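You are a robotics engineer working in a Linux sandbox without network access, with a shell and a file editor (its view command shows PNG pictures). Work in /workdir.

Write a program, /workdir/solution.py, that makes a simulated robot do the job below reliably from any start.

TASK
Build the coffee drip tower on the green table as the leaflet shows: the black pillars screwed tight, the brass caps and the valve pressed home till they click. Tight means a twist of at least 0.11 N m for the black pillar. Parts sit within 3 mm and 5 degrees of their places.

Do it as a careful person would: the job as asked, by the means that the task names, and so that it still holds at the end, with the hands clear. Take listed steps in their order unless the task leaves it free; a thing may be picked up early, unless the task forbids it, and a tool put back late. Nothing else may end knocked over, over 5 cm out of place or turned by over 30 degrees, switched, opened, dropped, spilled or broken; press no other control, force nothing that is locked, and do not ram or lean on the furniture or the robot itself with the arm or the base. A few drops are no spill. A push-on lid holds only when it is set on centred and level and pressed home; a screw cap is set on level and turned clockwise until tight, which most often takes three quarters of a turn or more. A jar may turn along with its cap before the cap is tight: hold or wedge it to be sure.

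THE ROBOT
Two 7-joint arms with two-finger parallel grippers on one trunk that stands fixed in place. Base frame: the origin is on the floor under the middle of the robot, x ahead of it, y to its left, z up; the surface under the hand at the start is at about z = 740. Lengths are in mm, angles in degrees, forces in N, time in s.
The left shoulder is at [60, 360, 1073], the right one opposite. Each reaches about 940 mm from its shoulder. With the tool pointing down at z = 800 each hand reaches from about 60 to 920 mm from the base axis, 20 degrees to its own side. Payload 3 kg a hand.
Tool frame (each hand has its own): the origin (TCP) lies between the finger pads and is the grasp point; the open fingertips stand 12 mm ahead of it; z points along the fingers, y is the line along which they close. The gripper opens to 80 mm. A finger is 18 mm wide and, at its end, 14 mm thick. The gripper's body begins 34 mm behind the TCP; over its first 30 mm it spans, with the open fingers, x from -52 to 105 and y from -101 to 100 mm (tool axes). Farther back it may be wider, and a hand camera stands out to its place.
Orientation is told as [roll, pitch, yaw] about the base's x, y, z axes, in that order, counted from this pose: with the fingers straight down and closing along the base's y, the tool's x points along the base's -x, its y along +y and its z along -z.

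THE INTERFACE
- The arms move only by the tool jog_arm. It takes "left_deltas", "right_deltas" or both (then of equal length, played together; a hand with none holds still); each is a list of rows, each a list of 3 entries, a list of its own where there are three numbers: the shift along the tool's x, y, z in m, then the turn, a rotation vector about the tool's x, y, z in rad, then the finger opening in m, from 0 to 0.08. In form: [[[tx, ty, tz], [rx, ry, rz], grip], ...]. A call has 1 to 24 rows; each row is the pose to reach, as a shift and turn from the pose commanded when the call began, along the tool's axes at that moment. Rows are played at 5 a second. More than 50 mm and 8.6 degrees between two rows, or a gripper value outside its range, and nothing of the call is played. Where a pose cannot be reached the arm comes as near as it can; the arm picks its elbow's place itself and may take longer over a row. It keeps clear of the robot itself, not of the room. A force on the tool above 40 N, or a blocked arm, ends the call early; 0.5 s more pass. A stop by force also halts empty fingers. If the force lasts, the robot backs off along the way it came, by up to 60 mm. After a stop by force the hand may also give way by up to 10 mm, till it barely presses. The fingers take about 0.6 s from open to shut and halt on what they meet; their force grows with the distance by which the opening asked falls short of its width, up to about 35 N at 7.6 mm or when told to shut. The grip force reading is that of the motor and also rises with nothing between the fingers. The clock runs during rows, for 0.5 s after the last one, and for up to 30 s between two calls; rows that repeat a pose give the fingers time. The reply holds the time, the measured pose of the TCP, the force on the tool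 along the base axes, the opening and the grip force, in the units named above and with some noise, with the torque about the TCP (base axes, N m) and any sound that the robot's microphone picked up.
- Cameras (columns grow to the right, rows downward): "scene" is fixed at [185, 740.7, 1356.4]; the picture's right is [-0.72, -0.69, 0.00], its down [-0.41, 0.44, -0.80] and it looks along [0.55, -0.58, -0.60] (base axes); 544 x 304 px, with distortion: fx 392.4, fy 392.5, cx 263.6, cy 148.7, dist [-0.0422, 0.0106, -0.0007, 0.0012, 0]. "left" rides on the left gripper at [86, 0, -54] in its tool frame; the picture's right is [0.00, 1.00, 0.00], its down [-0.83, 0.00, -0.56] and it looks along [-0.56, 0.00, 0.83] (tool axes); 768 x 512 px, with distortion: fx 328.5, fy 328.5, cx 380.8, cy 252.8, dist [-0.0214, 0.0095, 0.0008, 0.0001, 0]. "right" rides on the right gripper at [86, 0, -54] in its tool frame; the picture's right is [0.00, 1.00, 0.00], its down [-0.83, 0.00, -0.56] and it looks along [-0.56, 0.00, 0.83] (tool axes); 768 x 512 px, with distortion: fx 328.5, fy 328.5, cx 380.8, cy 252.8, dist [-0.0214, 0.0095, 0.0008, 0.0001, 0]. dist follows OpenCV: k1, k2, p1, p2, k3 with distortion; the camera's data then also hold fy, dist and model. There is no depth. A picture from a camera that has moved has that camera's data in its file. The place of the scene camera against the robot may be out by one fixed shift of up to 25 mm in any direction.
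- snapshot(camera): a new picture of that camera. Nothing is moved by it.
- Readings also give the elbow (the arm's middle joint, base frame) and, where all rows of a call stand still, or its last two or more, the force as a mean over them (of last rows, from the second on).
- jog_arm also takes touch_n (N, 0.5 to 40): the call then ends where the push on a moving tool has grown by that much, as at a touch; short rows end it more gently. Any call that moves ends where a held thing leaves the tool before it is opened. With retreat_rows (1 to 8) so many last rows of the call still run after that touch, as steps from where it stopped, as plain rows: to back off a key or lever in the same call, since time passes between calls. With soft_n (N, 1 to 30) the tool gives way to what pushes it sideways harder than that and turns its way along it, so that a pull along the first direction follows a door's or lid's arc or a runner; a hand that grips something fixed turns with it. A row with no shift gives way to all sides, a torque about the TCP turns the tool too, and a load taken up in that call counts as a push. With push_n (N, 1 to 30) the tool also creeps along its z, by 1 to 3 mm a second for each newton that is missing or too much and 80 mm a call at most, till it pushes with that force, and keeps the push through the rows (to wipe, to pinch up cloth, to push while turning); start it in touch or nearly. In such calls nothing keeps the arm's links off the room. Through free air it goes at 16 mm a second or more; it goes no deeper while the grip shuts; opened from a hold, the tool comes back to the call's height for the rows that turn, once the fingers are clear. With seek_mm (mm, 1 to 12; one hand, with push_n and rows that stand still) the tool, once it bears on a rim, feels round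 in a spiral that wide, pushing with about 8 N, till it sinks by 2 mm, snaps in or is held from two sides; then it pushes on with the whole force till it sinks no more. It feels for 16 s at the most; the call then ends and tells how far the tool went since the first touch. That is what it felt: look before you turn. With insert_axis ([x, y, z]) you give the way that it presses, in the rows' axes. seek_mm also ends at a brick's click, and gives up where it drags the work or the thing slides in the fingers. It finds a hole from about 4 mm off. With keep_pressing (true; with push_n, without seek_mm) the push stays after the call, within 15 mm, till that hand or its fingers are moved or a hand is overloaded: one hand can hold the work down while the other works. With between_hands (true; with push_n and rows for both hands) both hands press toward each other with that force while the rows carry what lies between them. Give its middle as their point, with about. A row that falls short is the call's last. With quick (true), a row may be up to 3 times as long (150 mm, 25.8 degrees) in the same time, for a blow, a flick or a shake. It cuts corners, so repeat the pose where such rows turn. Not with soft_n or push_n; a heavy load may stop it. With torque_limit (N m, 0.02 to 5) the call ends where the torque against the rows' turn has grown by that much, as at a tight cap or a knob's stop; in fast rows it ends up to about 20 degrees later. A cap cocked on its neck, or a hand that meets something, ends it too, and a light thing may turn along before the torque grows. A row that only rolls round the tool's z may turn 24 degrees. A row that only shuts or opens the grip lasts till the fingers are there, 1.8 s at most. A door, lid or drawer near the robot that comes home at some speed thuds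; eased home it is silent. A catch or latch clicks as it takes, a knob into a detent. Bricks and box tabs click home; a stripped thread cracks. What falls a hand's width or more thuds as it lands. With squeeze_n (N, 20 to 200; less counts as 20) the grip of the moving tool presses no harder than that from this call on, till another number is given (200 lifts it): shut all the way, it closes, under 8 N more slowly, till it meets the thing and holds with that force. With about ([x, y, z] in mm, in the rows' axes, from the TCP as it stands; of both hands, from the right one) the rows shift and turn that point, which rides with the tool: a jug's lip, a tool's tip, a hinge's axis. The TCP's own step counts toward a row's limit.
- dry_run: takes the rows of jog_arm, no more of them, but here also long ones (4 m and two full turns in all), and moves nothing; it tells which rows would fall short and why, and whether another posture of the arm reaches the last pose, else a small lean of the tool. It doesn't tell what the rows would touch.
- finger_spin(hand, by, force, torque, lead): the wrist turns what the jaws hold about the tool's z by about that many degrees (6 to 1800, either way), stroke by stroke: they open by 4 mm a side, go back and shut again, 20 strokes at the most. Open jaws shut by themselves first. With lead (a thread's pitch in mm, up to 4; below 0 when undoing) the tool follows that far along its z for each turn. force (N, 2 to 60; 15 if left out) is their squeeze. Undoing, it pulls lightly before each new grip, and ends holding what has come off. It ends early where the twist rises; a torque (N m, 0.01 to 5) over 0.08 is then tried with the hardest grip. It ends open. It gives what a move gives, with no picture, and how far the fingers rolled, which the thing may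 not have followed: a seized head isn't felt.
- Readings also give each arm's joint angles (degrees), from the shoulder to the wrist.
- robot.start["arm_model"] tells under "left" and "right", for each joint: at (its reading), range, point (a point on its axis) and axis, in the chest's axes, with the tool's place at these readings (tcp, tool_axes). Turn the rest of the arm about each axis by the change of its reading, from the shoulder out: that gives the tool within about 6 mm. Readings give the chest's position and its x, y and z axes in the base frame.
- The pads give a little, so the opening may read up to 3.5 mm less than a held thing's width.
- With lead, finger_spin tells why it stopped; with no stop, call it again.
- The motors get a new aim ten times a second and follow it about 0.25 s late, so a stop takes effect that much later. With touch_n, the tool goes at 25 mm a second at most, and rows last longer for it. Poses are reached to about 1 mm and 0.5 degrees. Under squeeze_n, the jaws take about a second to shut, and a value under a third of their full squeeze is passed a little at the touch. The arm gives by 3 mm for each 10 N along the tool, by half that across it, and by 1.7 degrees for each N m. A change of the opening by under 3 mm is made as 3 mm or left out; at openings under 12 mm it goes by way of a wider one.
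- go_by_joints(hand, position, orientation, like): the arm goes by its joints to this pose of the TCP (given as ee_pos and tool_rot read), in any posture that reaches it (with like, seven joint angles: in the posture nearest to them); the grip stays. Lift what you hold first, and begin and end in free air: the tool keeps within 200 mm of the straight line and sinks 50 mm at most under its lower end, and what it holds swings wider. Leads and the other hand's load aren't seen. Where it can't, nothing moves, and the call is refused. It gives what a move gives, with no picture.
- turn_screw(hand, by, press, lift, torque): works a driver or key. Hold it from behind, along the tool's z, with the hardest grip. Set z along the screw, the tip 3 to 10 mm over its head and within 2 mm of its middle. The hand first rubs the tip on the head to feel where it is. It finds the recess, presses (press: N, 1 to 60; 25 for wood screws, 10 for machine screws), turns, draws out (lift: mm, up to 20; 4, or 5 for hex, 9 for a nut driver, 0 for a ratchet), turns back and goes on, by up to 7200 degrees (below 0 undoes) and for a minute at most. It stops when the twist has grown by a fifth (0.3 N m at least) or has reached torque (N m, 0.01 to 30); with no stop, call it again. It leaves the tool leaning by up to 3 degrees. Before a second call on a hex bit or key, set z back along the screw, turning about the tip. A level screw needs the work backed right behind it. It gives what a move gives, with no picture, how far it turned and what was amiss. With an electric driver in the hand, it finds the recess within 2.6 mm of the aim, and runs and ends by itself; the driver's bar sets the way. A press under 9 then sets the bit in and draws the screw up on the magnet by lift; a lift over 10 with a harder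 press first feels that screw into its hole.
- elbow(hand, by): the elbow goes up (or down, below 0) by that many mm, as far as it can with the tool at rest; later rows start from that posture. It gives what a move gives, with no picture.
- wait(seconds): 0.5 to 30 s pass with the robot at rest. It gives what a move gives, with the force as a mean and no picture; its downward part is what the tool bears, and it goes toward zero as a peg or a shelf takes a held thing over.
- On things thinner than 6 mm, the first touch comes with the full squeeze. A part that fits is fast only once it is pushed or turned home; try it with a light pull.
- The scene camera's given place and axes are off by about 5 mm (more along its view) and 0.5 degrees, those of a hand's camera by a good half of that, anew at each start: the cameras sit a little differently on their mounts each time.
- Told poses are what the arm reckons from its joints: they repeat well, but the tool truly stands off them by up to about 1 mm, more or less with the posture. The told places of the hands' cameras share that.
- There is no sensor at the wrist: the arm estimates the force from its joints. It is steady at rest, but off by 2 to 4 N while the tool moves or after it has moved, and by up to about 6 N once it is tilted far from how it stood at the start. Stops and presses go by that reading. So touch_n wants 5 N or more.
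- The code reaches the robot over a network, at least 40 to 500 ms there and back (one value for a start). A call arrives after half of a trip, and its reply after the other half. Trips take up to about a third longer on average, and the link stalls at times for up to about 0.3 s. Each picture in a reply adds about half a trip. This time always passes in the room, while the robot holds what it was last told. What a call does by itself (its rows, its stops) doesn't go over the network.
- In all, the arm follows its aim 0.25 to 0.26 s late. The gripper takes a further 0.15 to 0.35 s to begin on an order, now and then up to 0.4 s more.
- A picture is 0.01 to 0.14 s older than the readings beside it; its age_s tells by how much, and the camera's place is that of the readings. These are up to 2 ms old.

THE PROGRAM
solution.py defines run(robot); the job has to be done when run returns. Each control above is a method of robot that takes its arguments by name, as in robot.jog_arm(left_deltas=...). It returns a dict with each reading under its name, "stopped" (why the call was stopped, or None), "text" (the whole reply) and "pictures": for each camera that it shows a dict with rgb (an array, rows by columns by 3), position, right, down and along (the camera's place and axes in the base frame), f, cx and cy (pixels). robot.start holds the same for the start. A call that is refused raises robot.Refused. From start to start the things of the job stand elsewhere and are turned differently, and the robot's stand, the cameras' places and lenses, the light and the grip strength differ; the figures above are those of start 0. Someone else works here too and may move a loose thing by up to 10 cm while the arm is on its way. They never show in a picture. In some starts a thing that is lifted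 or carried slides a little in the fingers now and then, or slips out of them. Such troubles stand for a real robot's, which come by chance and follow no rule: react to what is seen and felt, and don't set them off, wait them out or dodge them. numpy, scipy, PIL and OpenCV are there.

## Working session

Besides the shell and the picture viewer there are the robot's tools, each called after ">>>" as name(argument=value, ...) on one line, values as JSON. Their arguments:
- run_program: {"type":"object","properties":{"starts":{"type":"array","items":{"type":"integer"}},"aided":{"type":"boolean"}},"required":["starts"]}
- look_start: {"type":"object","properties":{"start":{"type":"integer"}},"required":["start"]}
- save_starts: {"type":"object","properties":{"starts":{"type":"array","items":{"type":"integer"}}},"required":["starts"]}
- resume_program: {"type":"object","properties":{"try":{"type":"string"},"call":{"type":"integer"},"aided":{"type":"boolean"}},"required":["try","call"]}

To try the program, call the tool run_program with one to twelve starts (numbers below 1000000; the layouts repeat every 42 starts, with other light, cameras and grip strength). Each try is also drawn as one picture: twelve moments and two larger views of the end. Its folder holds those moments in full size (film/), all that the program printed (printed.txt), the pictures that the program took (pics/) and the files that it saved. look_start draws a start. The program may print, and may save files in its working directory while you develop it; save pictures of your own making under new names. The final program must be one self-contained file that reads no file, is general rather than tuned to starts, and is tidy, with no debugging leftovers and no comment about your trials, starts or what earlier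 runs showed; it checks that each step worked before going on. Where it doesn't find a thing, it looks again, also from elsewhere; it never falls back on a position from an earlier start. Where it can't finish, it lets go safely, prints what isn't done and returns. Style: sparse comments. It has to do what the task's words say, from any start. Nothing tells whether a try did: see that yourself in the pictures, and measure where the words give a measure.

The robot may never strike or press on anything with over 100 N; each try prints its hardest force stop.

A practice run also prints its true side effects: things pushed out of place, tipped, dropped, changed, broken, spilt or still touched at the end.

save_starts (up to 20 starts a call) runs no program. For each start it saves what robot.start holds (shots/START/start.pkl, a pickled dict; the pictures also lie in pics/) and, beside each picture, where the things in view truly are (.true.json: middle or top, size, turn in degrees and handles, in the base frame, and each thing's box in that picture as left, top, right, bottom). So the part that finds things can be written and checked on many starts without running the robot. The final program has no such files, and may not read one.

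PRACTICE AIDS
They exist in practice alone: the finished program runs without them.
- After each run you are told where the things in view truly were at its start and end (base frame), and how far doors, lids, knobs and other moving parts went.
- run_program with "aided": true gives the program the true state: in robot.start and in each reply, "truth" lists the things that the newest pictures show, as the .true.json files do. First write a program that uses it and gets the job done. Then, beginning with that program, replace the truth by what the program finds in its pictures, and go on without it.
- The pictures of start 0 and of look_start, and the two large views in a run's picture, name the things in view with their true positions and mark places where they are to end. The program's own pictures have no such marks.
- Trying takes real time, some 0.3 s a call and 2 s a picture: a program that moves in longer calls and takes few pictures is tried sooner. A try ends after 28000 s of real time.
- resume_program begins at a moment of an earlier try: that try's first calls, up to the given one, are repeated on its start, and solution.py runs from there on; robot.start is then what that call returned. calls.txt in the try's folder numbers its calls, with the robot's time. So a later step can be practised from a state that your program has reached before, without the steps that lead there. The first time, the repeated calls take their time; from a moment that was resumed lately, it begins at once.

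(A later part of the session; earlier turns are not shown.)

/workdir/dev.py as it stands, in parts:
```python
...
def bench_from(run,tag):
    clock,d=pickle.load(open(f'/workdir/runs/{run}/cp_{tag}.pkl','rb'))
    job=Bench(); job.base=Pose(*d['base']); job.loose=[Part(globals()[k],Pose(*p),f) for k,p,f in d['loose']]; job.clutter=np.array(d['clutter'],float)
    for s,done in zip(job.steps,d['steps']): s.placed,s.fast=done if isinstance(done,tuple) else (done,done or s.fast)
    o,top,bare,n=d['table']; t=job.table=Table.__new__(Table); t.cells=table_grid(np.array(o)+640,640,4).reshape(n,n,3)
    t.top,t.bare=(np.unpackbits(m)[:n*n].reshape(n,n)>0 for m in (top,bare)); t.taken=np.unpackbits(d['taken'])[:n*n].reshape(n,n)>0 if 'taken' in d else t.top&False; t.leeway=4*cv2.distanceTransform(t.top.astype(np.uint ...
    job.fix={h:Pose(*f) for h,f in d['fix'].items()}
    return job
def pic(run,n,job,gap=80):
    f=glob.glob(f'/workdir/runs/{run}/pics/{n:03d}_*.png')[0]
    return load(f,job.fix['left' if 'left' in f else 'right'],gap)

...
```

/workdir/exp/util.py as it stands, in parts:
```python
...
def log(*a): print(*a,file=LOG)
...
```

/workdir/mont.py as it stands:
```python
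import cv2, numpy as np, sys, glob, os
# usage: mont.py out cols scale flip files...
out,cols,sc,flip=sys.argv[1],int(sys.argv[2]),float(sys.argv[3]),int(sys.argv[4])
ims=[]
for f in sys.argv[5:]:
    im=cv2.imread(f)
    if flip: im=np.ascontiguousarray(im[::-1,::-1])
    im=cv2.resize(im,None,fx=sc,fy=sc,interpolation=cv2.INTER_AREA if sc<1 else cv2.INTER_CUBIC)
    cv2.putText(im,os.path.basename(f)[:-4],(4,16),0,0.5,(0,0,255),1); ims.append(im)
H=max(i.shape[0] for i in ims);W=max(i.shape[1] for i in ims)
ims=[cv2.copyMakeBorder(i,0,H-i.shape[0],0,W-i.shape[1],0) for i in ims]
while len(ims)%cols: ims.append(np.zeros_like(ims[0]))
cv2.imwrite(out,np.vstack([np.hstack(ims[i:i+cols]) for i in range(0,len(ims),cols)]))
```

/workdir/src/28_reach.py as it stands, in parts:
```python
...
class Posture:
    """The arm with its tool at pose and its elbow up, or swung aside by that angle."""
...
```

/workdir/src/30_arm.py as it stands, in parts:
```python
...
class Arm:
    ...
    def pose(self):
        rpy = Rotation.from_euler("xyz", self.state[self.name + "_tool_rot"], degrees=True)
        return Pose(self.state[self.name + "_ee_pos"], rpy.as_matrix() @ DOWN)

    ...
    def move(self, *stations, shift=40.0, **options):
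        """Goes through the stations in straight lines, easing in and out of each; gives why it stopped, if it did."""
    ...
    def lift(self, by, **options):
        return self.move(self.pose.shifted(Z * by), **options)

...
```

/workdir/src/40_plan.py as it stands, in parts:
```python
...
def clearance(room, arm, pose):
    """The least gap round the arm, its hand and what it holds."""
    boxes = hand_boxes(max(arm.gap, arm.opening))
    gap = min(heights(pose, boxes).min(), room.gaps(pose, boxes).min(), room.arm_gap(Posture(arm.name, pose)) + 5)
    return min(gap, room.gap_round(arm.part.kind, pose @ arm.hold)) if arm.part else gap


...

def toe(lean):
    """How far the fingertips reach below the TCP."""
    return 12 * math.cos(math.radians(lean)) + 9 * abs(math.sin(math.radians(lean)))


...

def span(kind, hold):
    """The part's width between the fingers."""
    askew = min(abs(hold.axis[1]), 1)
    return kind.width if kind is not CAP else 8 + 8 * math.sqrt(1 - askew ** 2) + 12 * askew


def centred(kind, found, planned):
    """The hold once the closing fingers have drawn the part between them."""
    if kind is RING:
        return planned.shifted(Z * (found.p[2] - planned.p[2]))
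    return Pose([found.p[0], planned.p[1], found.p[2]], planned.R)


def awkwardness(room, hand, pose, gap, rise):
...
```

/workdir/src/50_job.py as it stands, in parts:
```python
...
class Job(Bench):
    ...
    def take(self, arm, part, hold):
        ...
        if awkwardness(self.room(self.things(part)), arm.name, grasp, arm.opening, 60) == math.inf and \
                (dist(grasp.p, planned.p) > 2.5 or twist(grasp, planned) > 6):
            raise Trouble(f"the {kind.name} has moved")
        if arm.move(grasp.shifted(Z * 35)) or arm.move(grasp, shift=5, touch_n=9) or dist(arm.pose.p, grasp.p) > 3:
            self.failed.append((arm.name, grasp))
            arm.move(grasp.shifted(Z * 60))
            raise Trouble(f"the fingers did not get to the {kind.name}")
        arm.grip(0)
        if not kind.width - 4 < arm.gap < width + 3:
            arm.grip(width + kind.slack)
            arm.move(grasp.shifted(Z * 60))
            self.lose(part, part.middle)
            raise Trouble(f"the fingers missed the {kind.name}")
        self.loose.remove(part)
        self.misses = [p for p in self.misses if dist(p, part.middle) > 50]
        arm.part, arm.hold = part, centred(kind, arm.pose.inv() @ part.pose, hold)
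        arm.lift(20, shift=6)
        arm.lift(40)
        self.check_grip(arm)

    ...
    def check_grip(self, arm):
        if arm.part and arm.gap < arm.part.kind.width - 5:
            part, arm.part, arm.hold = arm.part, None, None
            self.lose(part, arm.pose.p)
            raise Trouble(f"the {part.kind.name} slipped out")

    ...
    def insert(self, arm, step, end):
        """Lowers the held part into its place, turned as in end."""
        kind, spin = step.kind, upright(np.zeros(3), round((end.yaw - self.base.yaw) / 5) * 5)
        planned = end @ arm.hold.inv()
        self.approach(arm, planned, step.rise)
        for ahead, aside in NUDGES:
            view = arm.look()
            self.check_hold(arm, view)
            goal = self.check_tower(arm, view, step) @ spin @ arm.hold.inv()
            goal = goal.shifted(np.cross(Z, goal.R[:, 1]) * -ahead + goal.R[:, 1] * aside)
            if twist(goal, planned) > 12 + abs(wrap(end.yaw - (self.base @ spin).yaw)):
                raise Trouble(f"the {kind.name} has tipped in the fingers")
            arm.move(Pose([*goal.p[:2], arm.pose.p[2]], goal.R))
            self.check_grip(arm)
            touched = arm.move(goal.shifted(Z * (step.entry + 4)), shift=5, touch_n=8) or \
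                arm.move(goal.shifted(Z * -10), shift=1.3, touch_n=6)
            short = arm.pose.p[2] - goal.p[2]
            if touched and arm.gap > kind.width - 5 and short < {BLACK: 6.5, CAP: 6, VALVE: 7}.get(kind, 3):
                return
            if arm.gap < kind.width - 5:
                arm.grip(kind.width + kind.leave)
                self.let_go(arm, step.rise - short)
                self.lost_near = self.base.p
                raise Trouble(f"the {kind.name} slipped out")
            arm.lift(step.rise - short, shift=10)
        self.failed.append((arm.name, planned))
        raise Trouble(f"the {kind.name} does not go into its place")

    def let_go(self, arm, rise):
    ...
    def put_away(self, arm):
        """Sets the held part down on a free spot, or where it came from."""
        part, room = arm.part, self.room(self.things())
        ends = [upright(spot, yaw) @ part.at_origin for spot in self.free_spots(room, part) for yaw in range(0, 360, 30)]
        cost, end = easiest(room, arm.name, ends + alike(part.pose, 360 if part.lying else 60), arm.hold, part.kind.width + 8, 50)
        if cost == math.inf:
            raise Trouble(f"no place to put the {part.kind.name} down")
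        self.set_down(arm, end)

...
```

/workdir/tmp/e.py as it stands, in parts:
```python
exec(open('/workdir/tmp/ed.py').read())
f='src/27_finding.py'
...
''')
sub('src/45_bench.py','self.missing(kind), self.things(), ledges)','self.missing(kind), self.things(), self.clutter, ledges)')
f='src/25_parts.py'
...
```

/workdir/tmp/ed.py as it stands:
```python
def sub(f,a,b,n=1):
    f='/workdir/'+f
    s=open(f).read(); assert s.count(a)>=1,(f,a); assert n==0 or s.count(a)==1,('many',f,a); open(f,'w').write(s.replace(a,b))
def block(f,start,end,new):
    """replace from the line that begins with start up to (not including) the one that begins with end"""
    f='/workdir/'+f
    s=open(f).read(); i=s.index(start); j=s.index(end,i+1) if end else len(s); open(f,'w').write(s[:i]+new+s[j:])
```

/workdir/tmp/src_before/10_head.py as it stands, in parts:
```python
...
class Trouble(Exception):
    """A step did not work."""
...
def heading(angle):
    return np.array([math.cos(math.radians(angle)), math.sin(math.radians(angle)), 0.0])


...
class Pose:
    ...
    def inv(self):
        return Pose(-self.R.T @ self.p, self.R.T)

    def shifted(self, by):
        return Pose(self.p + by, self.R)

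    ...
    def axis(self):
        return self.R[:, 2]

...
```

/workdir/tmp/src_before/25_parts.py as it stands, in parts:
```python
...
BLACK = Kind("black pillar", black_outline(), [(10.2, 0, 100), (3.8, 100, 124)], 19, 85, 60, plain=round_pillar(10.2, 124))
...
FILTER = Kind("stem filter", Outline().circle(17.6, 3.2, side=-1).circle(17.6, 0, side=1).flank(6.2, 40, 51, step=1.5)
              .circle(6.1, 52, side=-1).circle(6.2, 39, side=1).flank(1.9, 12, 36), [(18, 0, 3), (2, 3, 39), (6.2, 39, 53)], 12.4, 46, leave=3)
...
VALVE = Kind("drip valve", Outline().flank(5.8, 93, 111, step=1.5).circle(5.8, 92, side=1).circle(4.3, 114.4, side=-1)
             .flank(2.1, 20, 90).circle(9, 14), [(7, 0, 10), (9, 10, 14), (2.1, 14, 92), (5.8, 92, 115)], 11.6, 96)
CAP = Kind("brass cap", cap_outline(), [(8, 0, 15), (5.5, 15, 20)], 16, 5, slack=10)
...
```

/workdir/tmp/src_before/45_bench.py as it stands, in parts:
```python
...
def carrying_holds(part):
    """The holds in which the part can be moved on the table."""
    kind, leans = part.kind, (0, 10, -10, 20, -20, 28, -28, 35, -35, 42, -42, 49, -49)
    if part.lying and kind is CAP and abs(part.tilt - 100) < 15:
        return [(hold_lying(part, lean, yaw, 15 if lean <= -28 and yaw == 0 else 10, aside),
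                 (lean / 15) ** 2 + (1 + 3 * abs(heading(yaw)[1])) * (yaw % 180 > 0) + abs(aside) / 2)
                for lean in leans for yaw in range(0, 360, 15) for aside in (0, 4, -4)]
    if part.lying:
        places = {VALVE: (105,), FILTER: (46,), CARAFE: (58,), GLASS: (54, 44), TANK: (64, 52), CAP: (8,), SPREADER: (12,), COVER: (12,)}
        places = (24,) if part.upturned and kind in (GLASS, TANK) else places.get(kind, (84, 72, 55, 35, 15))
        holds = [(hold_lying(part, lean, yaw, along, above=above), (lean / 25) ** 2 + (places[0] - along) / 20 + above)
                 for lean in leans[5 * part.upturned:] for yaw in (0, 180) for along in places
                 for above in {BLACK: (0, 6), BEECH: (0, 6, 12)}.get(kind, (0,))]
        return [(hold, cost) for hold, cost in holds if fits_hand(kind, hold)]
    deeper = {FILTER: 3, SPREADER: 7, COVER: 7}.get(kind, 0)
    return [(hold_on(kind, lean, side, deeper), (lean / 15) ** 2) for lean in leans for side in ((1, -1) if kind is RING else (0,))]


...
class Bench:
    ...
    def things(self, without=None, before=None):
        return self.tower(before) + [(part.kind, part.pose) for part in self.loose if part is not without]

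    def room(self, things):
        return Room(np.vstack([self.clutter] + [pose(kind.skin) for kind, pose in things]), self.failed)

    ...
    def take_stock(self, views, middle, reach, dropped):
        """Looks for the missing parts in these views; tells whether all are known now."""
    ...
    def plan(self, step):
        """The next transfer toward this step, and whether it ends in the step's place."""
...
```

>>> run_program(starts=[37,38,39,40,41,9,20,25,59,74], aided=true)

```text
start 37: the program ran to its end; ended at 1143 s after 411 calls; force stops 0; side effects: none; picture: runs/045_start37/film.png
truly, at the start (base frame, mm): beech pillar middle [666.0, -123.0, 811.0], turned -91.0 degrees; beech pillar middle [665.0, -178.0, 811.0], turned -91.0 degrees; beech pillar middle [663.0, -233.0, 811.0], turned -91.0 degrees; walnut ring middle [560.0, 179.0, 745.0], turned -95.0 degrees; walnut ring middle [705.0, 193.0, 745.0], turned -97.0 degrees; amber carafe middle [430.0, 315.0, 774.0], turned -13.0 degrees; grounds glass middle [579.0, 348.0, 774.0], turned -178.0 degrees; blue drip tank middle [674.0, 331.0, 779.0], turned 51.0 degrees; stem filter middle [845.0, -121.0, 766.0], turned 8.0 degrees; drip spreader middle [760.0, -90.0, 748.0], turned 40.0 degrees; tank cover middle [414.0, 175.0, 748.0], turned 131.0 degrees; black pillar middle [596.0, -122.0, 814.0], turned -91.0 degrees; brass cap middle [565.0, 149.0, 758.0], turned 76.0 degrees; black pillar middle [595.0, -177.0, 814.0], turned -91.0 degrees; brass cap middle [459.0, -132.0, 748.0], turned 170.0 degrees; black pillar middle [593.0, -232.0, 814.0], turned -91.0 degrees
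truly, at the end (base frame, mm): beech pillar middle [632.0, 5.0, 932.0], turned -130.0 degrees; beech pillar middle [553.0, 69.0, 932.0], turned -145.0 degrees; beech pillar middle [538.0, -31.0, 932.0], turned -41.0 degrees; walnut ring middle [589.0, 12.0, 978.0], turned -99.0 degrees; walnut ring middle [589.0, 13.0, 868.0], turned -99.0 degrees; amber carafe middle [575.0, 14.0, 797.0], turned 53.0 degrees; grounds glass middle [574.0, 14.0, 889.0], turned -172.0 degrees; blue drip tank middle [575.0, 15.0, 1004.0], turned 12.0 degrees; stem filter middle [574.0, 14.0, 885.0], turned -46.0 degrees; drip spreader middle [575.0, 14.0, 924.0], turned 106.0 degrees; tank cover middle [576.0, 15.0, 1044.0], turned 96.0 degrees; black pillar middle [554.0, 68.0, 825.0], turned -67.0 degrees; brass cap middle [632.0, 5.0, 993.0], turned -76.0 degrees; black pillar middle [538.0, -31.0, 825.0], turned -53.0 degrees; brass cap middle [553.0, 69.0, 993.0], turned 45.0 degrees; black pillar middle [632.0, 5.0, 825.0], turned -128.0 degrees
finished 1142.8 19

start 38: the program ran to its end; ended at 1336 s after 469 calls; force stops 0; side effects: none; picture: runs/045_start38/film.png
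truly, at the start (base frame, mm): beech pillar middle [696.0, -121.0, 811.0], turned -76.0 degrees; beech pillar middle [709.0, -174.0, 811.0], turned -76.0 degrees; beech pillar middle [722.0, -228.0, 811.0], turned -76.0 degrees; walnut ring middle [513.0, 234.0, 745.0], turned -109.0 degrees; walnut ring middle [832.0, 162.0, 745.0], turned -95.0 degrees; amber carafe middle [513.0, 372.0, 774.0], turned 1.0 degrees; grounds glass middle [701.0, 224.0, 774.0], turned -50.0 degrees; blue drip tank middle [770.0, 320.0, 779.0], turned -12.0 degrees; stem filter middle [514.0, -370.0, 766.0], turned 91.0 degrees; drip spreader middle [828.0, 40.0, 748.0], turned -11.0 degrees; tank cover middle [489.0, -7.0, 748.0], turned 59.0 degrees; black pillar middle [628.0, -137.0, 814.0], turned -76.0 degrees; brass cap middle [710.0, 133.0, 748.0], turned -154.0 degrees; black pillar middle [641.0, -191.0, 814.0], turned -76.0 degrees; brass cap middle [529.0, 59.0, 748.0], turned 175.0 degrees; black pillar middle [654.0, -244.0, 814.0], turned -76.0 degrees
truly, at the end (base frame, mm): beech pillar middle [663.0, 71.0, 932.0], turned -151.0 degrees; beech pillar middle [637.0, -27.0, 932.0], turned -62.0 degrees; beech pillar middle [734.0, -1.0, 932.0], turned -108.0 degrees; walnut ring middle [693.0, 11.0, 868.0], turned -106.0 degrees; walnut ring middle [692.0, 11.0, 978.0], turned -105.0 degrees; amber carafe middle [678.0, 14.0, 797.0], turned 30.0 degrees; grounds glass middle [677.0, 15.0, 889.0], turned -81.0 degrees; blue drip tank middle [677.0, 15.0, 1004.0], turned -27.0 degrees; stem filter middle [677.0, 15.0, 885.0], turned 121.0 degrees; drip spreader middle [677.0, 15.0, 924.0], turned 149.0 degrees; tank cover middle [677.0, 15.0, 1044.0], turned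 74.0 degrees; black pillar middle [735.0, -1.0, 825.0], turned -88.0 degrees; brass cap middle [637.0, -27.0, 993.0], turned -125.0 degrees; black pillar middle [664.0, 71.0, 825.0], turned -88.0 degrees; brass cap middle [663.0, 71.0, 993.0], turned 73.0 degrees; black pillar middle [637.0, -26.0, 825.0], turned -149.0 degrees
Setback: the black pillar slipped out.
Setback: the brass cap slipped out.
Setback: the brass cap slipped out.
finished 1336.1 19

start 39: the program ran to its end; ended at 1272 s after 444 calls; force stops 0; side effects: none; picture: runs/045_start39/film.png
truly, at the start (base frame, mm): beech pillar middle [635.0, -181.0, 811.0], turned -94.0 degrees; beech pillar middle [631.0, -236.0, 811.0], turned -94.0 degrees; beech pillar middle [627.0, -290.0, 811.0], turned -94.0 degrees; walnut ring middle [440.0, 128.0, 745.0], turned -177.0 degrees; walnut ring middle [582.0, 167.0, 745.0], turned -87.0 degrees; amber carafe middle [420.0, 297.0, 774.0], turned -78.0 degrees; grounds glass middle [568.0, 300.0, 774.0], turned -121.0 degrees; blue drip tank middle [727.0, 294.0, 779.0], turned -132.0 degrees; stem filter middle [837.0, -47.0, 766.0], turned -104.0 degrees; drip spreader middle [418.0, -68.0, 748.0], turned 125.0 degrees; tank cover middle [713.0, 69.0, 748.0], turned -80.0 degrees; black pillar middle [565.0, -175.0, 814.0], turned -94.0 degrees; brass cap middle [466.0, -388.0, 748.0], turned -24.0 degrees; black pillar middle [561.0, -230.0, 814.0], turned -94.0 degrees; brass cap middle [430.0, -224.0, 748.0], turned -24.0 degrees; black pillar middle [557.0, -285.0, 814.0], turned -94.0 degrees
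truly, at the end (base frame, mm): beech pillar middle [625.0, -61.0, 932.0], turned -127.0 degrees; beech pillar middle [557.0, 14.0, 932.0], turned -158.0 degrees; beech pillar middle [526.0, -82.0, 932.0], turned -53.0 degrees; walnut ring middle [559.0, -53.0, 868.0], turned 132.0 degrees; walnut ring middle [583.0, -48.0, 978.0], turned -108.0 degrees; amber carafe middle [570.0, -43.0, 797.0], turned -6.0 degrees; grounds glass middle [570.0, -43.0, 889.0], turned -139.0 degrees; blue drip tank middle [568.0, -44.0, 1004.0], turned -150.0 degrees; stem filter middle [570.0, -42.0, 885.0], turned -136.0 degrees; drip spreader middle [570.0, -42.0, 924.0], turned 122.0 degrees; black pillar middle [625.0, -61.0, 825.0], turned -76.0 degrees; brass cap middle [526.0, -82.0, 993.0], turned -76.0 degrees; black pillar middle [526.0, -82.0, 825.0], turned -62.0 degrees; brass cap middle [557.0, 14.0, 993.0], turned 50.0 degrees; black pillar middle [557.0, 14.0, 825.0], turned -152.0 degrees; brass cap middle [625.0, -61.0, 993.0], turned 43.0 degrees
finished 1272.4 19

start 40: the program ran to its end; ended at 1247 s after 421 calls; force stops 0; side effects: none; picture: runs/045_start40/film.png
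truly, at the start (base frame, mm): beech pillar middle [640.0, -183.0, 811.0], turned -110.0 degrees; beech pillar middle [621.0, -235.0, 811.0], turned -110.0 degrees; beech pillar middle [602.0, -286.0, 811.0], turned -110.0 degrees; walnut ring middle [472.0, 192.0, 745.0], turned -92.0 degrees; walnut ring middle [668.0, 228.0, 745.0], turned -14.0 degrees; amber carafe middle [317.0, 210.0, 774.0], turned 20.0 degrees; grounds glass middle [762.0, 97.0, 774.0], turned -23.0 degrees; blue drip tank middle [630.0, 388.0, 779.0], turned -56.0 degrees; stem filter middle [739.0, -280.0, 766.0], turned 12.0 degrees; drip spreader middle [833.0, -146.0, 748.0], turned -64.0 degrees; tank cover middle [733.0, -49.0, 748.0], turned 31.0 degrees; black pillar middle [574.0, -159.0, 814.0], turned -110.0 degrees; brass cap middle [810.0, -61.0, 748.0], turned 114.0 degrees; black pillar middle [555.0, -211.0, 814.0], turned -110.0 degrees; brass cap middle [556.0, 121.0, 748.0], turned 153.0 degrees; black pillar middle [536.0, -263.0, 814.0], turned -110.0 degrees
truly, at the end (base frame, mm): beech pillar middle [634.0, 2.0, 932.0], turned -145.0 degrees; beech pillar middle [554.0, 64.0, 932.0], turned -148.0 degrees; beech pillar middle [540.0, -35.0, 932.0], turned -117.0 degrees; walnut ring middle [591.0, 8.0, 868.0], turned -98.0 degrees; walnut ring middle [570.0, 24.0, 978.0], turned 22.0 degrees; amber carafe middle [575.0, 11.0, 797.0], turned 12.0 degrees; grounds glass middle [576.0, 10.0, 889.0], turned -31.0 degrees; blue drip tank middle [576.0, 10.0, 1004.0], turned -94.0 degrees; stem filter middle [575.0, 10.0, 885.0], turned 19.0 degrees; drip spreader middle [576.0, 11.0, 924.0], turned -42.0 degrees; tank cover middle [575.0, 10.0, 1044.0], turned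 113.0 degrees; black pillar middle [633.0, 2.0, 825.0], turned -65.0 degrees; brass cap middle [540.0, -35.0, 993.0], turned -77.0 degrees; black pillar middle [540.0, -36.0, 825.0], turned -53.0 degrees; black pillar middle [554.0, 64.0, 825.0], turned -140.0 degrees; brass cap middle [554.0, 64.0, 993.0], turned 25.0 degrees
Setback: the brass cap has moved.
finished 1246.5 19

start 41: the program ran to its end; ended at 1273 s after 479 calls; force stops 0; side effects: none; picture: runs/045_start41/film.png
truly, at the start (base frame, mm): beech pillar middle [644.0, -142.0, 811.0], turned -87.0 degrees; beech pillar middle [647.0, -197.0, 811.0], turned -87.0 degrees; beech pillar middle [650.0, -252.0, 811.0], turned -87.0 degrees; walnut ring middle [547.0, 208.0, 745.0], turned -78.0 degrees; walnut ring middle [693.0, 217.0, 745.0], turned -93.0 degrees; amber carafe middle [374.0, 179.0, 774.0], turned 8.0 degrees; grounds glass middle [495.0, 389.0, 774.0], turned 83.0 degrees; blue drip tank middle [582.0, 361.0, 779.0], turned -120.0 degrees; stem filter middle [424.0, -247.0, 766.0], turned 65.0 degrees; drip spreader middle [716.0, -67.0, 748.0], turned -96.0 degrees; tank cover middle [738.0, 77.0, 748.0], turned -96.0 degrees; black pillar middle [574.0, -146.0, 814.0], turned -87.0 degrees; brass cap middle [720.0, -207.0, 748.0], turned -145.0 degrees; black pillar middle [577.0, -201.0, 814.0], turned -87.0 degrees; brass cap middle [534.0, 110.0, 748.0], turned -175.0 degrees; black pillar middle [580.0, -256.0, 814.0], turned -87.0 degrees
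truly, at the end (base frame, mm): beech pillar middle [633.0, 4.0, 932.0], turned -127.0 degrees; beech pillar middle [555.0, 66.0, 932.0], turned -142.0 degrees; beech pillar middle [539.0, -33.0, 932.0], turned -51.0 degrees; walnut ring middle [570.0, 26.0, 978.0], turned 21.0 degrees; walnut ring middle [590.0, 10.0, 868.0], turned -99.0 degrees; amber carafe middle [576.0, 15.0, 797.0], turned 1.0 degrees; grounds glass middle [575.0, 12.0, 889.0], turned 59.0 degrees; blue drip tank middle [575.0, 12.0, 1004.0], turned -164.0 degrees; stem filter middle [574.0, 13.0, 885.0], turned 87.0 degrees; drip spreader middle [574.0, 13.0, 924.0], turned -45.0 degrees; tank cover middle [400.0, -138.0, 748.0], turned -141.0 degrees; black pillar middle [633.0, 4.0, 825.0], turned -67.0 degrees; brass cap middle [555.0, 66.0, 993.0], turned 22.0 degrees; black pillar middle [539.0, -33.0, 825.0], turned -53.0 degrees; brass cap middle [633.0, 4.0, 993.0], turned -112.0 degrees; black pillar middle [554.0, 67.0, 825.0], turned 51.0 degrees
Setback: the brass cap slipped out.
Setback: the black pillar slipped out.
Setback: the black pillar slipped out.
Setback: the black pillar slipped out.
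Setback: the drip valve slipped out.
Setback: the drip valve has moved.
Setback: the fingers missed the drip valve.
Setback: no way to take and place the drip valve.
Setback: no way to shift the drip valve.
Setback: no way to take and place the drip valve.
Setback: no way to shift the drip valve.
Setback: no way to take and place the drip valve.
Setback: no way to shift the drip valve.
Setback: no way to take and place the drip valve.
Setback: no way to shift the drip valve.
Setback: no way to take and place the drip valve.
Setback: no way to shift the drip valve.
Setback: no way to take and place the drip valve.
Setback: no way to shift the drip valve.
Setback: no way to take and place the drip valve.
Setback: no way to shift the drip valve.
Setback: no way to take and place the drip valve.
Setback: no way to shift the drip valve.
Setback: no way to take and place the drip valve.
Setback: no way to shift the drip valve.
TROUBLE gave up on the drip valve 17

start 9: the program ran to its end; ended at 1200 s after 421 calls; force stops 0; side effects: none; picture: runs/045_start9/film.png
truly, at the start (base frame, mm): beech pillar middle [548.0, -143.0, 811.0], turned -60.0 degrees; beech pillar middle [576.0, -190.0, 811.0], turned -60.0 degrees; beech pillar middle [603.0, -238.0, 811.0], turned -60.0 degrees; walnut ring middle [467.0, 200.0, 745.0], turned -95.0 degrees; walnut ring middle [690.0, 192.0, 745.0], turned -92.0 degrees; amber carafe middle [493.0, 338.0, 774.0], turned 21.0 degrees; grounds glass middle [627.0, 332.0, 774.0], turned 141.0 degrees; blue drip tank middle [733.0, 319.0, 779.0], turned -118.0 degrees; stem filter middle [760.0, -40.0, 766.0], turned 97.0 degrees; drip spreader middle [730.0, 76.0, 748.0], turned 93.0 degrees;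 tank cover middle [781.0, -155.0, 748.0], turned -64.0 degrees; black pillar middle [488.0, -178.0, 814.0], turned -60.0 degrees; brass cap middle [695.0, -149.0, 748.0], turned 73.0 degrees; black pillar middle [515.0, -225.0, 814.0], turned -60.0 degrees; brass cap middle [512.0, -387.0, 748.0], turned -93.0 degrees; black pillar middle [543.0, -273.0, 814.0], turned -60.0 degrees
truly, at the end (base frame, mm): beech pillar middle [633.0, 1.0, 932.0], turned -40.0 degrees; beech pillar middle [559.0, 68.0, 932.0], turned -41.0 degrees; beech pillar middle [537.0, -31.0, 932.0], turned -42.0 degrees; walnut ring middle [591.0, 11.0, 868.0], turned -102.0 degrees; walnut ring middle [591.0, 10.0, 978.0], turned -102.0 degrees; amber carafe middle [577.0, 14.0, 797.0], turned 19.0 degrees; grounds glass middle [576.0, 14.0, 889.0], turned 129.0 degrees; blue drip tank middle [577.0, 13.0, 1004.0], turned -129.0 degrees; stem filter middle [575.0, 14.0, 885.0], turned 116.0 degrees; drip spreader middle [577.0, 14.0, 924.0], turned 97.0 degrees; tank cover middle [577.0, 14.0, 1044.0], turned -60.0 degrees; black pillar middle [633.0, 1.0, 825.0], turned -71.0 degrees; brass cap middle [559.0, 68.0, 993.0], turned 59.0 degrees; black pillar middle [558.0, 68.0, 825.0], turned -71.0 degrees; brass cap middle [537.0, -31.0, 993.0], turned -31.0 degrees; black pillar middle [538.0, -30.0, 825.0], turned -56.0 degrees
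Setback: the carafe slipped out.
finished 1199.8 19

start 20: the program ran to its end; ended at 1646 s after 541 calls; force stops 0; side effects: none; picture: runs/045_start20/film.png
truly, at the start (base frame, mm): beech pillar middle [700.0, 10.0, 811.0], turned -90.0 degrees; beech pillar middle [700.0, -45.0, 811.0], turned -90.0 degrees; beech pillar middle [700.0, -100.0, 811.0], turned -90.0 degrees; walnut ring middle [578.0, 345.0, 745.0], turned -90.0 degrees; walnut ring middle [722.0, 343.0, 745.0], turned -91.0 degrees; amber carafe middle [498.0, 520.0, 774.0], turned 50.0 degrees; grounds glass middle [405.0, 347.0, 774.0], turned 83.0 degrees; blue drip tank middle [669.0, 464.0, 779.0], turned -87.0 degrees; stem filter middle [858.0, 23.0, 766.0], turned 142.0 degrees; drip spreader middle [765.0, 125.0, 748.0], turned 74.0 degrees; tank cover middle [873.0, 99.0, 748.0], turned -3.0 degrees; black pillar middle [630.0, 10.0, 814.0], turned -90.0 degrees; brass cap middle [522.0, -68.0, 748.0], turned 135.0 degrees; black pillar middle [630.0, -45.0, 814.0], turned -90.0 degrees; brass cap middle [497.0, 66.0, 748.0], turned -156.0 degrees; black pillar middle [630.0, -100.0, 814.0], turned -90.0 degrees
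truly, at the end (base frame, mm): beech pillar middle [683.0, 148.0, 932.0], turned -63.0 degrees; beech pillar middle [609.0, 216.0, 932.0], turned -57.0 degrees; beech pillar middle [587.0, 118.0, 932.0], turned -44.0 degrees; walnut ring middle [616.0, 150.0, 978.0], turned 137.0 degrees; walnut ring middle [641.0, 157.0, 868.0], turned -103.0 degrees; amber carafe middle [625.0, 161.0, 797.0], turned 53.0 degrees; grounds glass middle [627.0, 160.0, 889.0], turned 72.0 degrees; blue drip tank middle [625.0, 160.0, 1004.0], turned -115.0 degrees; stem filter middle [627.0, 160.0, 885.0], turned -170.0 degrees; drip spreader middle [626.0, 159.0, 924.0], turned 74.0 degrees; tank cover middle [625.0, 159.0, 1044.0], turned 149.0 degrees; black pillar middle [587.0, 119.0, 825.0], turned -43.0 degrees; brass cap middle [587.0, 118.0, 993.0], turned -74.0 degrees; black pillar middle [609.0, 217.0, 825.0], turned -42.0 degrees; brass cap middle [683.0, 148.0, 993.0], turned 78.0 degrees; black pillar middle [683.0, 148.0, 825.0], turned 4.0 degrees
Setback: the drip spreader is not where it was.
Setback: the drip spreader slipped out.
Setback: the beech pillar slipped out.
Setback: the brass cap slipped out.
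finished 1646.2 19

start 25: the program ran to its end; ended at 1205 s after 426 calls; force stops 0; side effects: none; picture: runs/045_start25/film.png
truly, at the start (base frame, mm): beech pillar middle [539.0, -192.0, 811.0], turned -70.0 degrees; beech pillar middle [558.0, -244.0, 811.0], turned -70.0 degrees; beech pillar middle [577.0, -296.0, 811.0], turned -70.0 degrees; walnut ring middle [417.0, 150.0, 745.0], turned 165.0 degrees; walnut ring middle [704.0, 195.0, 745.0], turned 83.0 degrees; amber carafe middle [427.0, 297.0, 774.0], turned -41.0 degrees; grounds glass middle [575.0, 230.0, 774.0], turned -68.0 degrees; blue drip tank middle [608.0, 348.0, 779.0], turned -93.0 degrees; stem filter middle [432.0, -56.0, 766.0], turned -33.0 degrees; drip spreader middle [721.0, -3.0, 748.0], turned 114.0 degrees; tank cover middle [734.0, -323.0, 748.0], turned 54.0 degrees; black pillar middle [474.0, -216.0, 814.0], turned -70.0 degrees; brass cap middle [775.0, -67.0, 748.0], turned 129.0 degrees; black pillar middle [492.0, -268.0, 814.0], turned -70.0 degrees; brass cap middle [797.0, -213.0, 748.0], turned 132.0 degrees; black pillar middle [511.0, -319.0, 814.0], turned -70.0 degrees
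truly, at the end (base frame, mm): beech pillar middle [635.0, -44.0, 932.0], turned -65.0 degrees; beech pillar middle [559.0, 20.0, 932.0], turned -80.0 degrees; beech pillar middle [541.0, -78.0, 932.0], turned -36.0 degrees; walnut ring middle [569.0, -46.0, 868.0], turned 140.0 degrees; walnut ring middle [573.0, -20.0, 978.0], turned 20.0 degrees; amber carafe middle [579.0, -35.0, 797.0], turned 40.0 degrees; grounds glass middle [578.0, -35.0, 889.0], turned -64.0 degrees; blue drip tank middle [579.0, -34.0, 1004.0], turned -133.0 degrees; stem filter middle [578.0, -34.0, 885.0], turned -63.0 degrees; drip spreader middle [578.0, -35.0, 924.0], turned 89.0 degrees; tank cover middle [580.0, -34.0, 1044.0], turned 55.0 degrees; black pillar middle [635.0, -44.0, 825.0], turned -68.0 degrees; brass cap middle [635.0, -44.0, 993.0], turned -64.0 degrees; black pillar middle [558.0, 20.0, 825.0], turned -70.0 degrees; brass cap middle [541.0, -78.0, 993.0], turned -22.0 degrees; black pillar middle [541.0, -79.0, 825.0], turned -54.0 degrees
Setback: the brass cap slipped out.
finished 1204.5 19

start 59: the program ran to its end; ended at 1350 s after 465 calls; force stops 0; side effects: none; picture: runs/045_start59/film.png
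truly, at the start (base frame, mm): beech pillar middle [707.0, -223.0, 811.0], turned -90.0 degrees; beech pillar middle [707.0, -278.0, 811.0], turned -90.0 degrees; beech pillar middle [707.0, -333.0, 811.0], turned -90.0 degrees; walnut ring middle [467.0, 158.0, 745.0], turned -110.0 degrees; walnut ring middle [755.0, 158.0, 745.0], turned -101.0 degrees; amber carafe middle [617.0, 131.0, 774.0], turned 16.0 degrees; grounds glass middle [607.0, 289.0, 774.0], turned 99.0 degrees; blue drip tank middle [788.0, 310.0, 779.0], turned 87.0 degrees; stem filter middle [487.0, -17.0, 766.0], turned -16.0 degrees; drip spreader middle [789.0, -290.0, 748.0], turned 168.0 degrees; tank cover middle [765.0, -71.0, 748.0], turned -87.0 degrees; black pillar middle [637.0, -223.0, 814.0], turned -90.0 degrees; brass cap middle [482.0, -291.0, 748.0], turned 173.0 degrees; black pillar middle [637.0, -278.0, 814.0], turned -90.0 degrees; brass cap middle [588.0, -443.0, 748.0], turned 128.0 degrees; black pillar middle [637.0, -333.0, 814.0], turned -90.0 degrees
truly, at the end (base frame, mm): beech pillar middle [685.0, -54.0, 932.0], turned -131.0 degrees; beech pillar middle [609.0, 14.0, 932.0], turned -147.0 degrees; beech pillar middle [589.0, -86.0, 932.0], turned -42.0 degrees; walnut ring middle [642.0, -45.0, 868.0], turned -102.0 degrees; walnut ring middle [642.0, -45.0, 978.0], turned -101.0 degrees; amber carafe middle [628.0, -43.0, 797.0], turned 5.0 degrees; grounds glass middle [628.0, -41.0, 889.0], turned 87.0 degrees; blue drip tank middle [627.0, -42.0, 1004.0], turned 45.0 degrees; stem filter middle [628.0, -41.0, 885.0], turned -43.0 degrees; drip spreader middle [627.0, -41.0, 924.0], turned 21.0 degrees; tank cover middle [626.0, -42.0, 1044.0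], turned 177.0 degrees; black pillar middle [610.0, 13.0, 825.0], turned -25.0 degrees; brass cap middle [685.0, -54.0, 993.0], turned 64.0 degrees; black pillar middle [590.0, -85.0, 825.0], turned -56.0 degrees; brass cap middle [609.0, 14.0, 993.0], turned 38.0 degrees; black pillar middle [685.0, -53.0, 825.0], turned -129.0 degrees
Setback: the tank cover is not where it was.
finished 1349.7 19

start 74: the program ran to its end; ended at 1334 s after 501 calls; force stops 0; side effects: none; picture: runs/045_start74/film.png
truly, at the start (base frame, mm): beech pillar middle [666.0, 16.0, 811.0], turned -82.0 degrees; beech pillar middle [674.0, -39.0, 811.0], turned -82.0 degrees; beech pillar middle [681.0, -93.0, 811.0], turned -82.0 degrees; walnut ring middle [476.0, 327.0, 745.0], turned 175.0 degrees; walnut ring middle [632.0, 343.0, 745.0], turned -85.0 degrees; amber carafe middle [340.0, 429.0, 774.0], turned 88.0 degrees; grounds glass middle [510.0, 530.0, 774.0], turned -20.0 degrees; blue drip tank middle [703.0, 476.0, 779.0], turned 180.0 degrees; stem filter middle [787.0, 36.0, 766.0], turned 12.0 degrees; drip spreader middle [861.0, 109.0, 748.0], turned 158.0 degrees; tank cover middle [728.0, 192.0, 748.0], turned -117.0 degrees; black pillar middle [597.0, 6.0, 814.0], turned -82.0 degrees; brass cap middle [426.0, 306.0, 748.0], turned -48.0 degrees; black pillar middle [605.0, -48.0, 814.0], turned -82.0 degrees; brass cap middle [624.0, -215.0, 748.0], turned 114.0 degrees; black pillar middle [612.0, -103.0, 814.0], turned -82.0 degrees
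truly, at the end (base frame, mm): beech pillar middle [632.0, 153.0, 932.0], turned -54.0 degrees; beech pillar middle [562.0, 227.0, 932.0], turned -46.0 degrees; beech pillar middle [534.0, 130.0, 932.0], turned -39.0 degrees; walnut ring middle [566.0, 160.0, 868.0], turned 133.0 degrees; walnut ring middle [591.0, 166.0, 978.0], turned -106.0 degrees; amber carafe middle [577.0, 171.0, 797.0], turned 58.0 degrees; grounds glass middle [576.0, 171.0, 889.0], turned -52.0 degrees; blue drip tank middle [578.0, 170.0, 1004.0], turned 163.0 degrees; stem filter middle [575.0, 172.0, 885.0], turned 25.0 degrees; drip spreader middle [577.0, 171.0, 924.0], turned 159.0 degrees; tank cover middle [578.0, 170.0, 1044.0], turned -150.0 degrees; black pillar middle [563.0, 226.0, 825.0], turned -45.0 degrees; brass cap middle [562.0, 227.0, 993.0], turned 107.0 degrees; black pillar middle [534.0, 130.0, 825.0], turned -44.0 degrees; brass cap middle [534.0, 130.0, 993.0], turned -129.0 degrees; black pillar middle [632.0, 153.0, 825.0], turned 1.0 degrees
Setback: the carafe slipped out.
Setback: the beech pillar slipped out.
Setback: the brass cap slipped out.
finished 1333.9 19
```

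```bash
cd /workdir; python3 sumr.py 045 | cut -c1-420; grep -n -A40 'PLAN drip valve' runs/045_start41/log.txt | head -48 | cut -c1-230; grep -h '  elbow' runs/045*/log.txt | awk '{print $4,$6,$8}' | shuf -n 30 --random-source=/bin/bash | tr '\n' ';'; grep -c '  elbow' runs/045*/log.txt | cut -d: -f2 | tr '\n' ' '
```

```text
045_start20 staged 8 | spreader like 0.00 d007 | !!the drip spreader is not where it was | black tries 4 | !!the drip spreader slipped out | glass like 0.43 d035 | glass tries 3 | !!the beech pillar slipped out | !!the brass cap slipped out | cap tries 3 | cap like 0.44 d089
045_start25 staged 3 | glass hold 0.7mm 0.5deg s0.40 d024 | cap like 0.44 d036 | beech hold 2.9mm 0.5deg s0.76 d046 | !!the brass cap slipped out | FASTEN brass cap
045_start37 staged 3 | cap tries 2 | FASTEN brass cap
045_start38 staged 4 | cap cost 33 | thud | !!the black pillar slipped out | thud | !!the brass cap slipped out | thud | !!the brass cap slipped out
045_start39 staged 5 | 
045_start40 staged 4 | FASTEN brass cap | !!the brass cap has moved
045_start41 staged 6 | black hold 13.1mm 0.4deg s0.83 d002 | !!the brass cap slipped out | !!the black pillar slipped out | !!the black pillar slipped out | !!the black pillar slipped out | beech tries 3 | cap seat 0.47 d073 | thud | !!the drip valve slipped out | valve like 0.36 d086 | !!the drip valve has moved | valve like 0.37 d087 | !!the fingers missed the drip valve | !!no way to take and place the drip valve 
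045_start59 staged 4 | cover like 0.00 d001 | !!the tank cover is not where it was | black tries 3 | beech tries 8 | cap like 0.41 d076 | FASTEN brass cap | cap like 0.25 d084
045_start74 staged 6 | black tries 3 | left hold 6.3mm 1.1deg s0.74 d022 | !!the carafe slipped out | !!the beech pillar slipped out | beech tries 2 | ring hold 1.5mm 4.2deg s0.73 d062 | FASTEN brass cap | cap like 0.31 d077 | !!the brass cap slipped out | FASTEN brass cap
045_start9 staged 3 | !!the carafe slipped out
228:PLAN drip valve right cost 2.8 pick [ 547.9 -307.9  812.2] 0/-0 put 36/-0 1.5s
229-  likeness 0.81 [ 547.9 -307.7  812.2]  d085
230-  took: moved [0.  0.2 0. ] gap 11.2 hold [ 0.7  0.  -0. ] [0. 0. 0.]
231-    [jog_arm right 1221s] heard: thud | stopped in row 9 (right hand): the held thing left the tool; the commanded pose is now the measured one z 1116.7 F [ 0.6 -1.4 -2.5] gap 0.0
232-  travel failed the drip valve slipped out [ 566.8  -85.7 1116.7] [ 575.5   12.9 1154. ] [ -0.1  -0.  -11.3] [14.8, 3.3, 14.0, 107.7, -1.0, 69.0, 4.3] model [619.  78.   0.   0.] [ 185.9 -268.9 1360.2] [149.9, -316.0, 1383.9]
233-!! TROUBLE the drip valve slipped out
234-SEEK [ 566.8  -85.7 1116.7]
235-  refresh 3 base [-0.2 -0. ] -0.1 forgot []
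236-  in seat False []
237-  stock 3 True [('drip valve', [557.0, -67.0, 766.0], 102, 0.46, '')]
238:PLAN drip valve right cost 21.7 pick [557.1 -66.7 766.4] -85/-49 put 111/53 1.8s
239-  likeness 0.36 [558.3 -71.  766.4]  d086
240-!! TROUBLE the drip valve has moved
241:PLAN drip valve right cost 28.2 pick [558.3 -71.  766.4] -84/-42 stage [400.   45.3 749.5] 90/-32 1.8s
242-  likeness 0.37 [557.5 -69.8 766.4]  d087
243-!! TROUBLE the fingers missed the drip valve
244-SEEK [557.5 -69.8 766.4]
245-  refresh 3 base [-0.   0.1] -0.0 forgot []
246-  in seat False []
247-  stock 3 True [('drip valve', [557.0, -62.0, 767.0], 73, 0.7, '')]
248-!! TROUBLE no way to take and place the drip valve
249-!! TROUBLE no way to shift the drip valve
250-!! TROUBLE no way to take and place the drip valve
251-!! TROUBLE no way to shift the drip valve
252-!! TROUBLE no way to take and place the drip valve
253-!! TROUBLE no way to shift the drip valve
254-!! TROUBLE no way to take and place the drip valve
255-!! TROUBLE no way to shift the drip valve
256-!! TROUBLE no way to take and place the drip valve
257-!! TROUBLE no way to shift the drip valve
258-!! TROUBLE no way to take and place the drip valve
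259-!! TROUBLE no way to shift the drip valve
260-!! TROUBLE no way to take and place the drip valve
261-!! TROUBLE no way to shift the drip valve
262-!! TROUBLE no way to take and place the drip valve
263-!! TROUBLE no way to shift the drip valve
264-!! TROUBLE no way to take and place the drip valve
265-!! TROUBLE no way to shift the drip valve
314 197 15;219 128 17;314 186 64;203 107 31;131 52 34;224 94 37;314 135 76;171 101 16;159 69 54;314 193 85;101 47 29;169 84 42;299 149 61;104 60 24;194 102 19;182 88 33;133 77 29;177 182 53;128 68 20;314 145 86;251 102 44;167 72 10;299 120 56;137 102 48;258 104 53;314 188 63;154 74 26;299 138 34;314 183 42;178 100 35;7 5 1 7 6 3 4 4 7 4 
```

```bash
cd /workdir && ls runs/045_start41/pics/*.png | tail -10; python3 mont.py tmp/m.png 3 0.62 1 $(ls runs/045_start41/pics/*.png | tail -9 | grep -v scene | tail -8); grep -E 'checkpoint' runs/045_start41/log.txt | tail -1; tail -22 runs/045_start41/calls.txt | tr '\n' ';'
```

```text
runs/045_start41/pics/487_left.png
runs/045_start41/pics/490_right.png
runs/045_start41/pics/499_right.png
runs/045_start41/pics/501_right.png
runs/045_start41/pics/503_right.png
runs/045_start41/pics/506_right.png
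runs/045_start41/pics/508_right.png
runs/045_start41/pics/515_right.png
runs/045_start41/pics/517_right.png
runs/045_start41/pics/519_right.png
== checkpoint 20 clock 1203.0 wall 1477
458 1223.9 s jog_arm;459 1223.9 s snapshot;460 1227.6 s jog_arm;461 1227.7 s snapshot;462 1231.2 s jog_arm;463 1231.2 s snapshot;464 1246.3 s jog_arm;465 1250.3 s jog_arm;466 1250.3 s snapshot;467 1253.2 s jog_arm;468 1253.3 s snapshot;469 1254.3 s jog_arm;470 1256.5 s jog_arm;471 1258.0 s jog_arm;472 1259.4 s jog_arm;473 1260.4 s jog_arm;474 1265.1 s jog_arm;475 1265.2 s snapshot;476 1268.9 s jog_arm;477 1268.9 s snapshot;478 1272.6 s jog_arm;479 1272.6 s snapshot;
```

View /workdir/tmp/m.png

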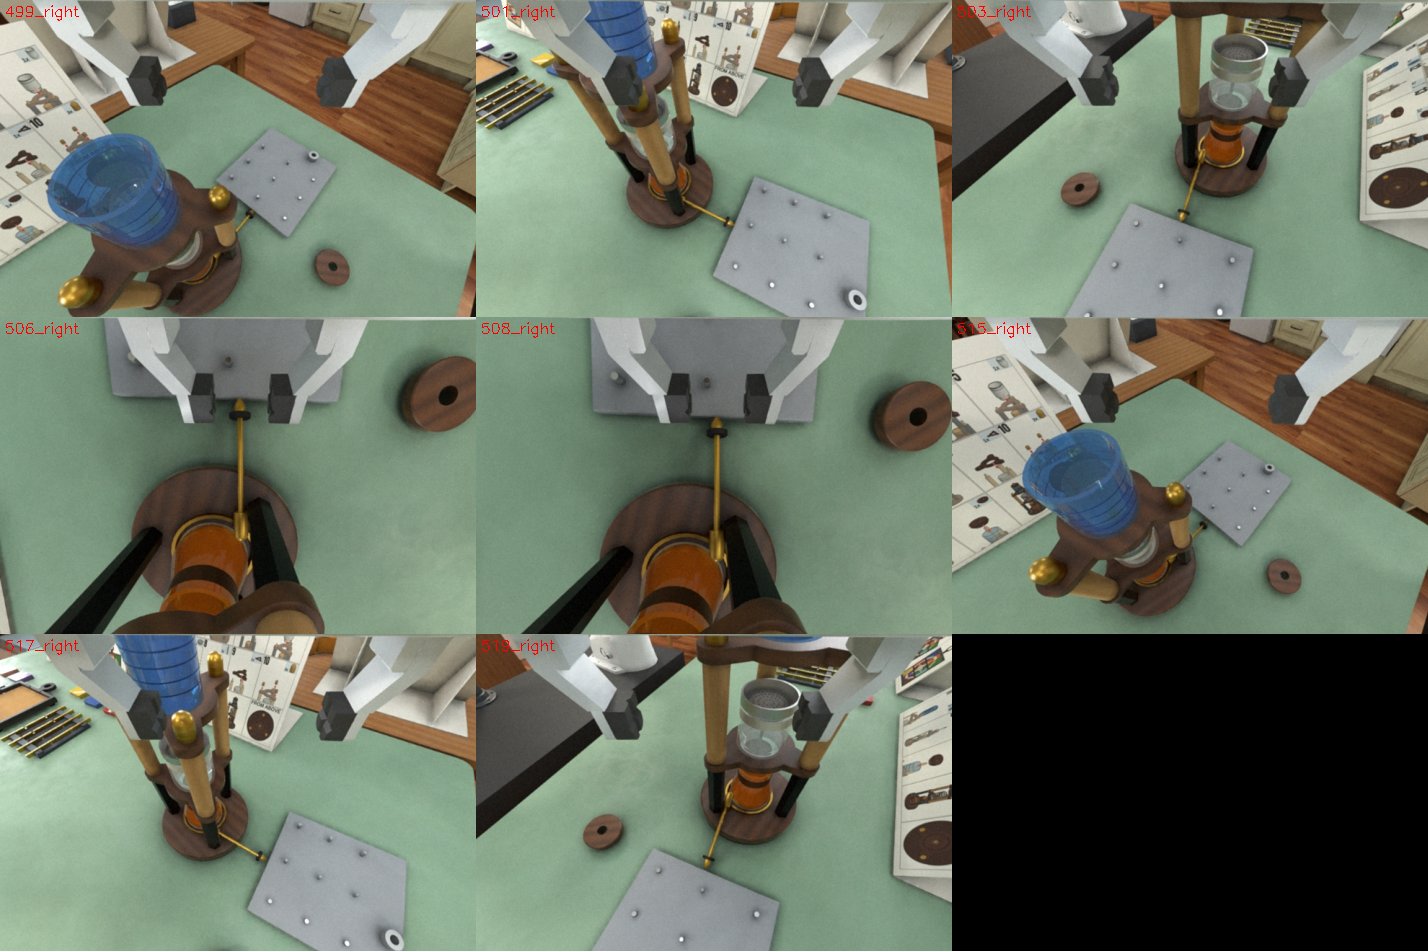

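```bash
cd /workdir && cat > tmp/p1.py <<'E'
exec(open('tmp/ed.py').read())
f='src/40_plan.py'
block(f,'def span(kind, hold):','def centred','''def span(kind, hold):
    """The part's width between the fingers."""
    askew = min(abs(hold.axis[1]), 1)
    if kind is CAP:
        return 8 + 8 * math.sqrt(1 - askew ** 2) + 12 * askew
    return 4.2 if kind is VALVE and hold.inv().p[2] < 80 else kind.width


def gripped(kind, hold, gap):
    return gap > max(min(kind.width, span(kind, hold)) - 4.5, 1.5)


''')
sub(f,'''def toe(lean):''','''def way_out(room, arm):
    """The shift that best gets a lying part clear, once it is between the fingers."""
    def ease(by):
        poses = [arm.pose.shifted(by * share) for share in np.linspace(0.1, 1, 10)]
        return sum(min(clearance(room, arm, pose), 5) for pose in poses) - 99 * (Posture(arm.name, poses[-1]).excess > 0)

    slanting = [Z * up + heading(way) * 70 for up in (20, 50) for way in range(0, 360, 20)]
    return Z * 60 if ease(Z * 60) > 35 else max([Z * 60] + slanting, key=ease)


def toe(lean):''')
f='src/45_bench.py'
sub(f,'places = {VALVE: (105,), FILTER','places = {VALVE: (105, 60, 42, 27), FILTER')
f='src/50_job.py'
sub(f,'if not kind.width - 4 < arm.gap < width + 3:','if not gripped(kind, hold, arm.gap) or arm.gap > width + 3:')
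sub(f,'''        arm.lift(20, shift=6)
        arm.lift(40)
''','''        out = way_out(self.room(self.things()), arm) if part.lying else Z * 60
        arm.move(arm.pose.shifted(out / 3), shift=6)
        arm.move(arm.pose.shifted(out * 2 / 3), shift=12 if part.lying else 40)
''')
sub(f,'if arm.part and arm.gap < arm.part.kind.width - 5:','if arm.part and not gripped(arm.part.kind, arm.hold, arm.gap):')
sub(f,'''            if touched and arm.gap > kind.width - 5 and short < {BLACK: 6.5, CAP: 6, VALVE: 7}.get(kind, 3):
                return
            if arm.gap < kind.width - 5:
''','''            if not gripped(kind, arm.hold, arm.gap):
''')
sub(f,'''                raise Trouble(f"the {kind.name} slipped out")
            arm.lift(step.rise - short, shift=10)
''','''                raise Trouble(f"the {kind.name} slipped out")
            if touched and short < {BLACK: 6.5, CAP: 6, VALVE: 7}.get(kind, 3):
                return
            arm.lift(step.rise - short, shift=10)
''')
sub(f,'arm.hold, part.kind.width + 8, 50)','arm.hold, span(part.kind, arm.hold) + 8, 50)')
f='exp/hooks.py'
open('/workdir/'+f,'a').write('''_way_out=way_out
def way_out(room,arm):
    r=_way_out(room,arm)
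    if r[0] or r[1]: log('  WAYOUT',r)
    return r
''')
E
python3 tmp/p1.py; python3 cp.py "045_start41:20:99:None:473:VALVE,548,-308,557,-70"; ./mk.sh exp/util.py exp/state.py exp/hooks.py exp/e7.py
cat > tmp/t19.py <<'E'
exec(open('/workdir/dev.py').read())
job=bench_from('045_start41','20'); job.loose=[p for p in job.loose if p.kind is not VALVE]
V=[pic('045_start41',n,job) for n in (515,517,519)]
job.take_stock(V,np.array([557,-70,740.]),190,True); p=job.loose[-1]; print(p.middle,p.pose.axis)
t=time.time(); tr,final=job.plan([s for s in job.steps if not s.done][0]); print(tr.cost,tr.hand,tr.hold.inv().p,(tr.start@tr.hold.inv()).axis,final,time.time()-t)
E
python3 tmp/t19.py
```

```text
045_start41 ['473', '1260.4', 's', 'jog_arm'] 1260.4
[556.59 -62.46 766.47] [-0.09  0.95  0.29]Traceback (most recent call last):
  File "/workdir/tmp/t19.py", line 5, in <module>
    t=time.time(); tr,final=job.plan([s for s in job.steps if not s.done][0]); print(tr.cost,tr.hand,tr.hold.inv().p,(tr.start@tr.hold.inv()).axis,final,time.time()-t)
                            ~~~~~~~~^^^^^^^^^^^^^^^^^^^^^^^^^^^^^^^^^^^^^^^^^
  File "<string>", line 1561, in plan
Trouble: no way to take and place the drip valve
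```

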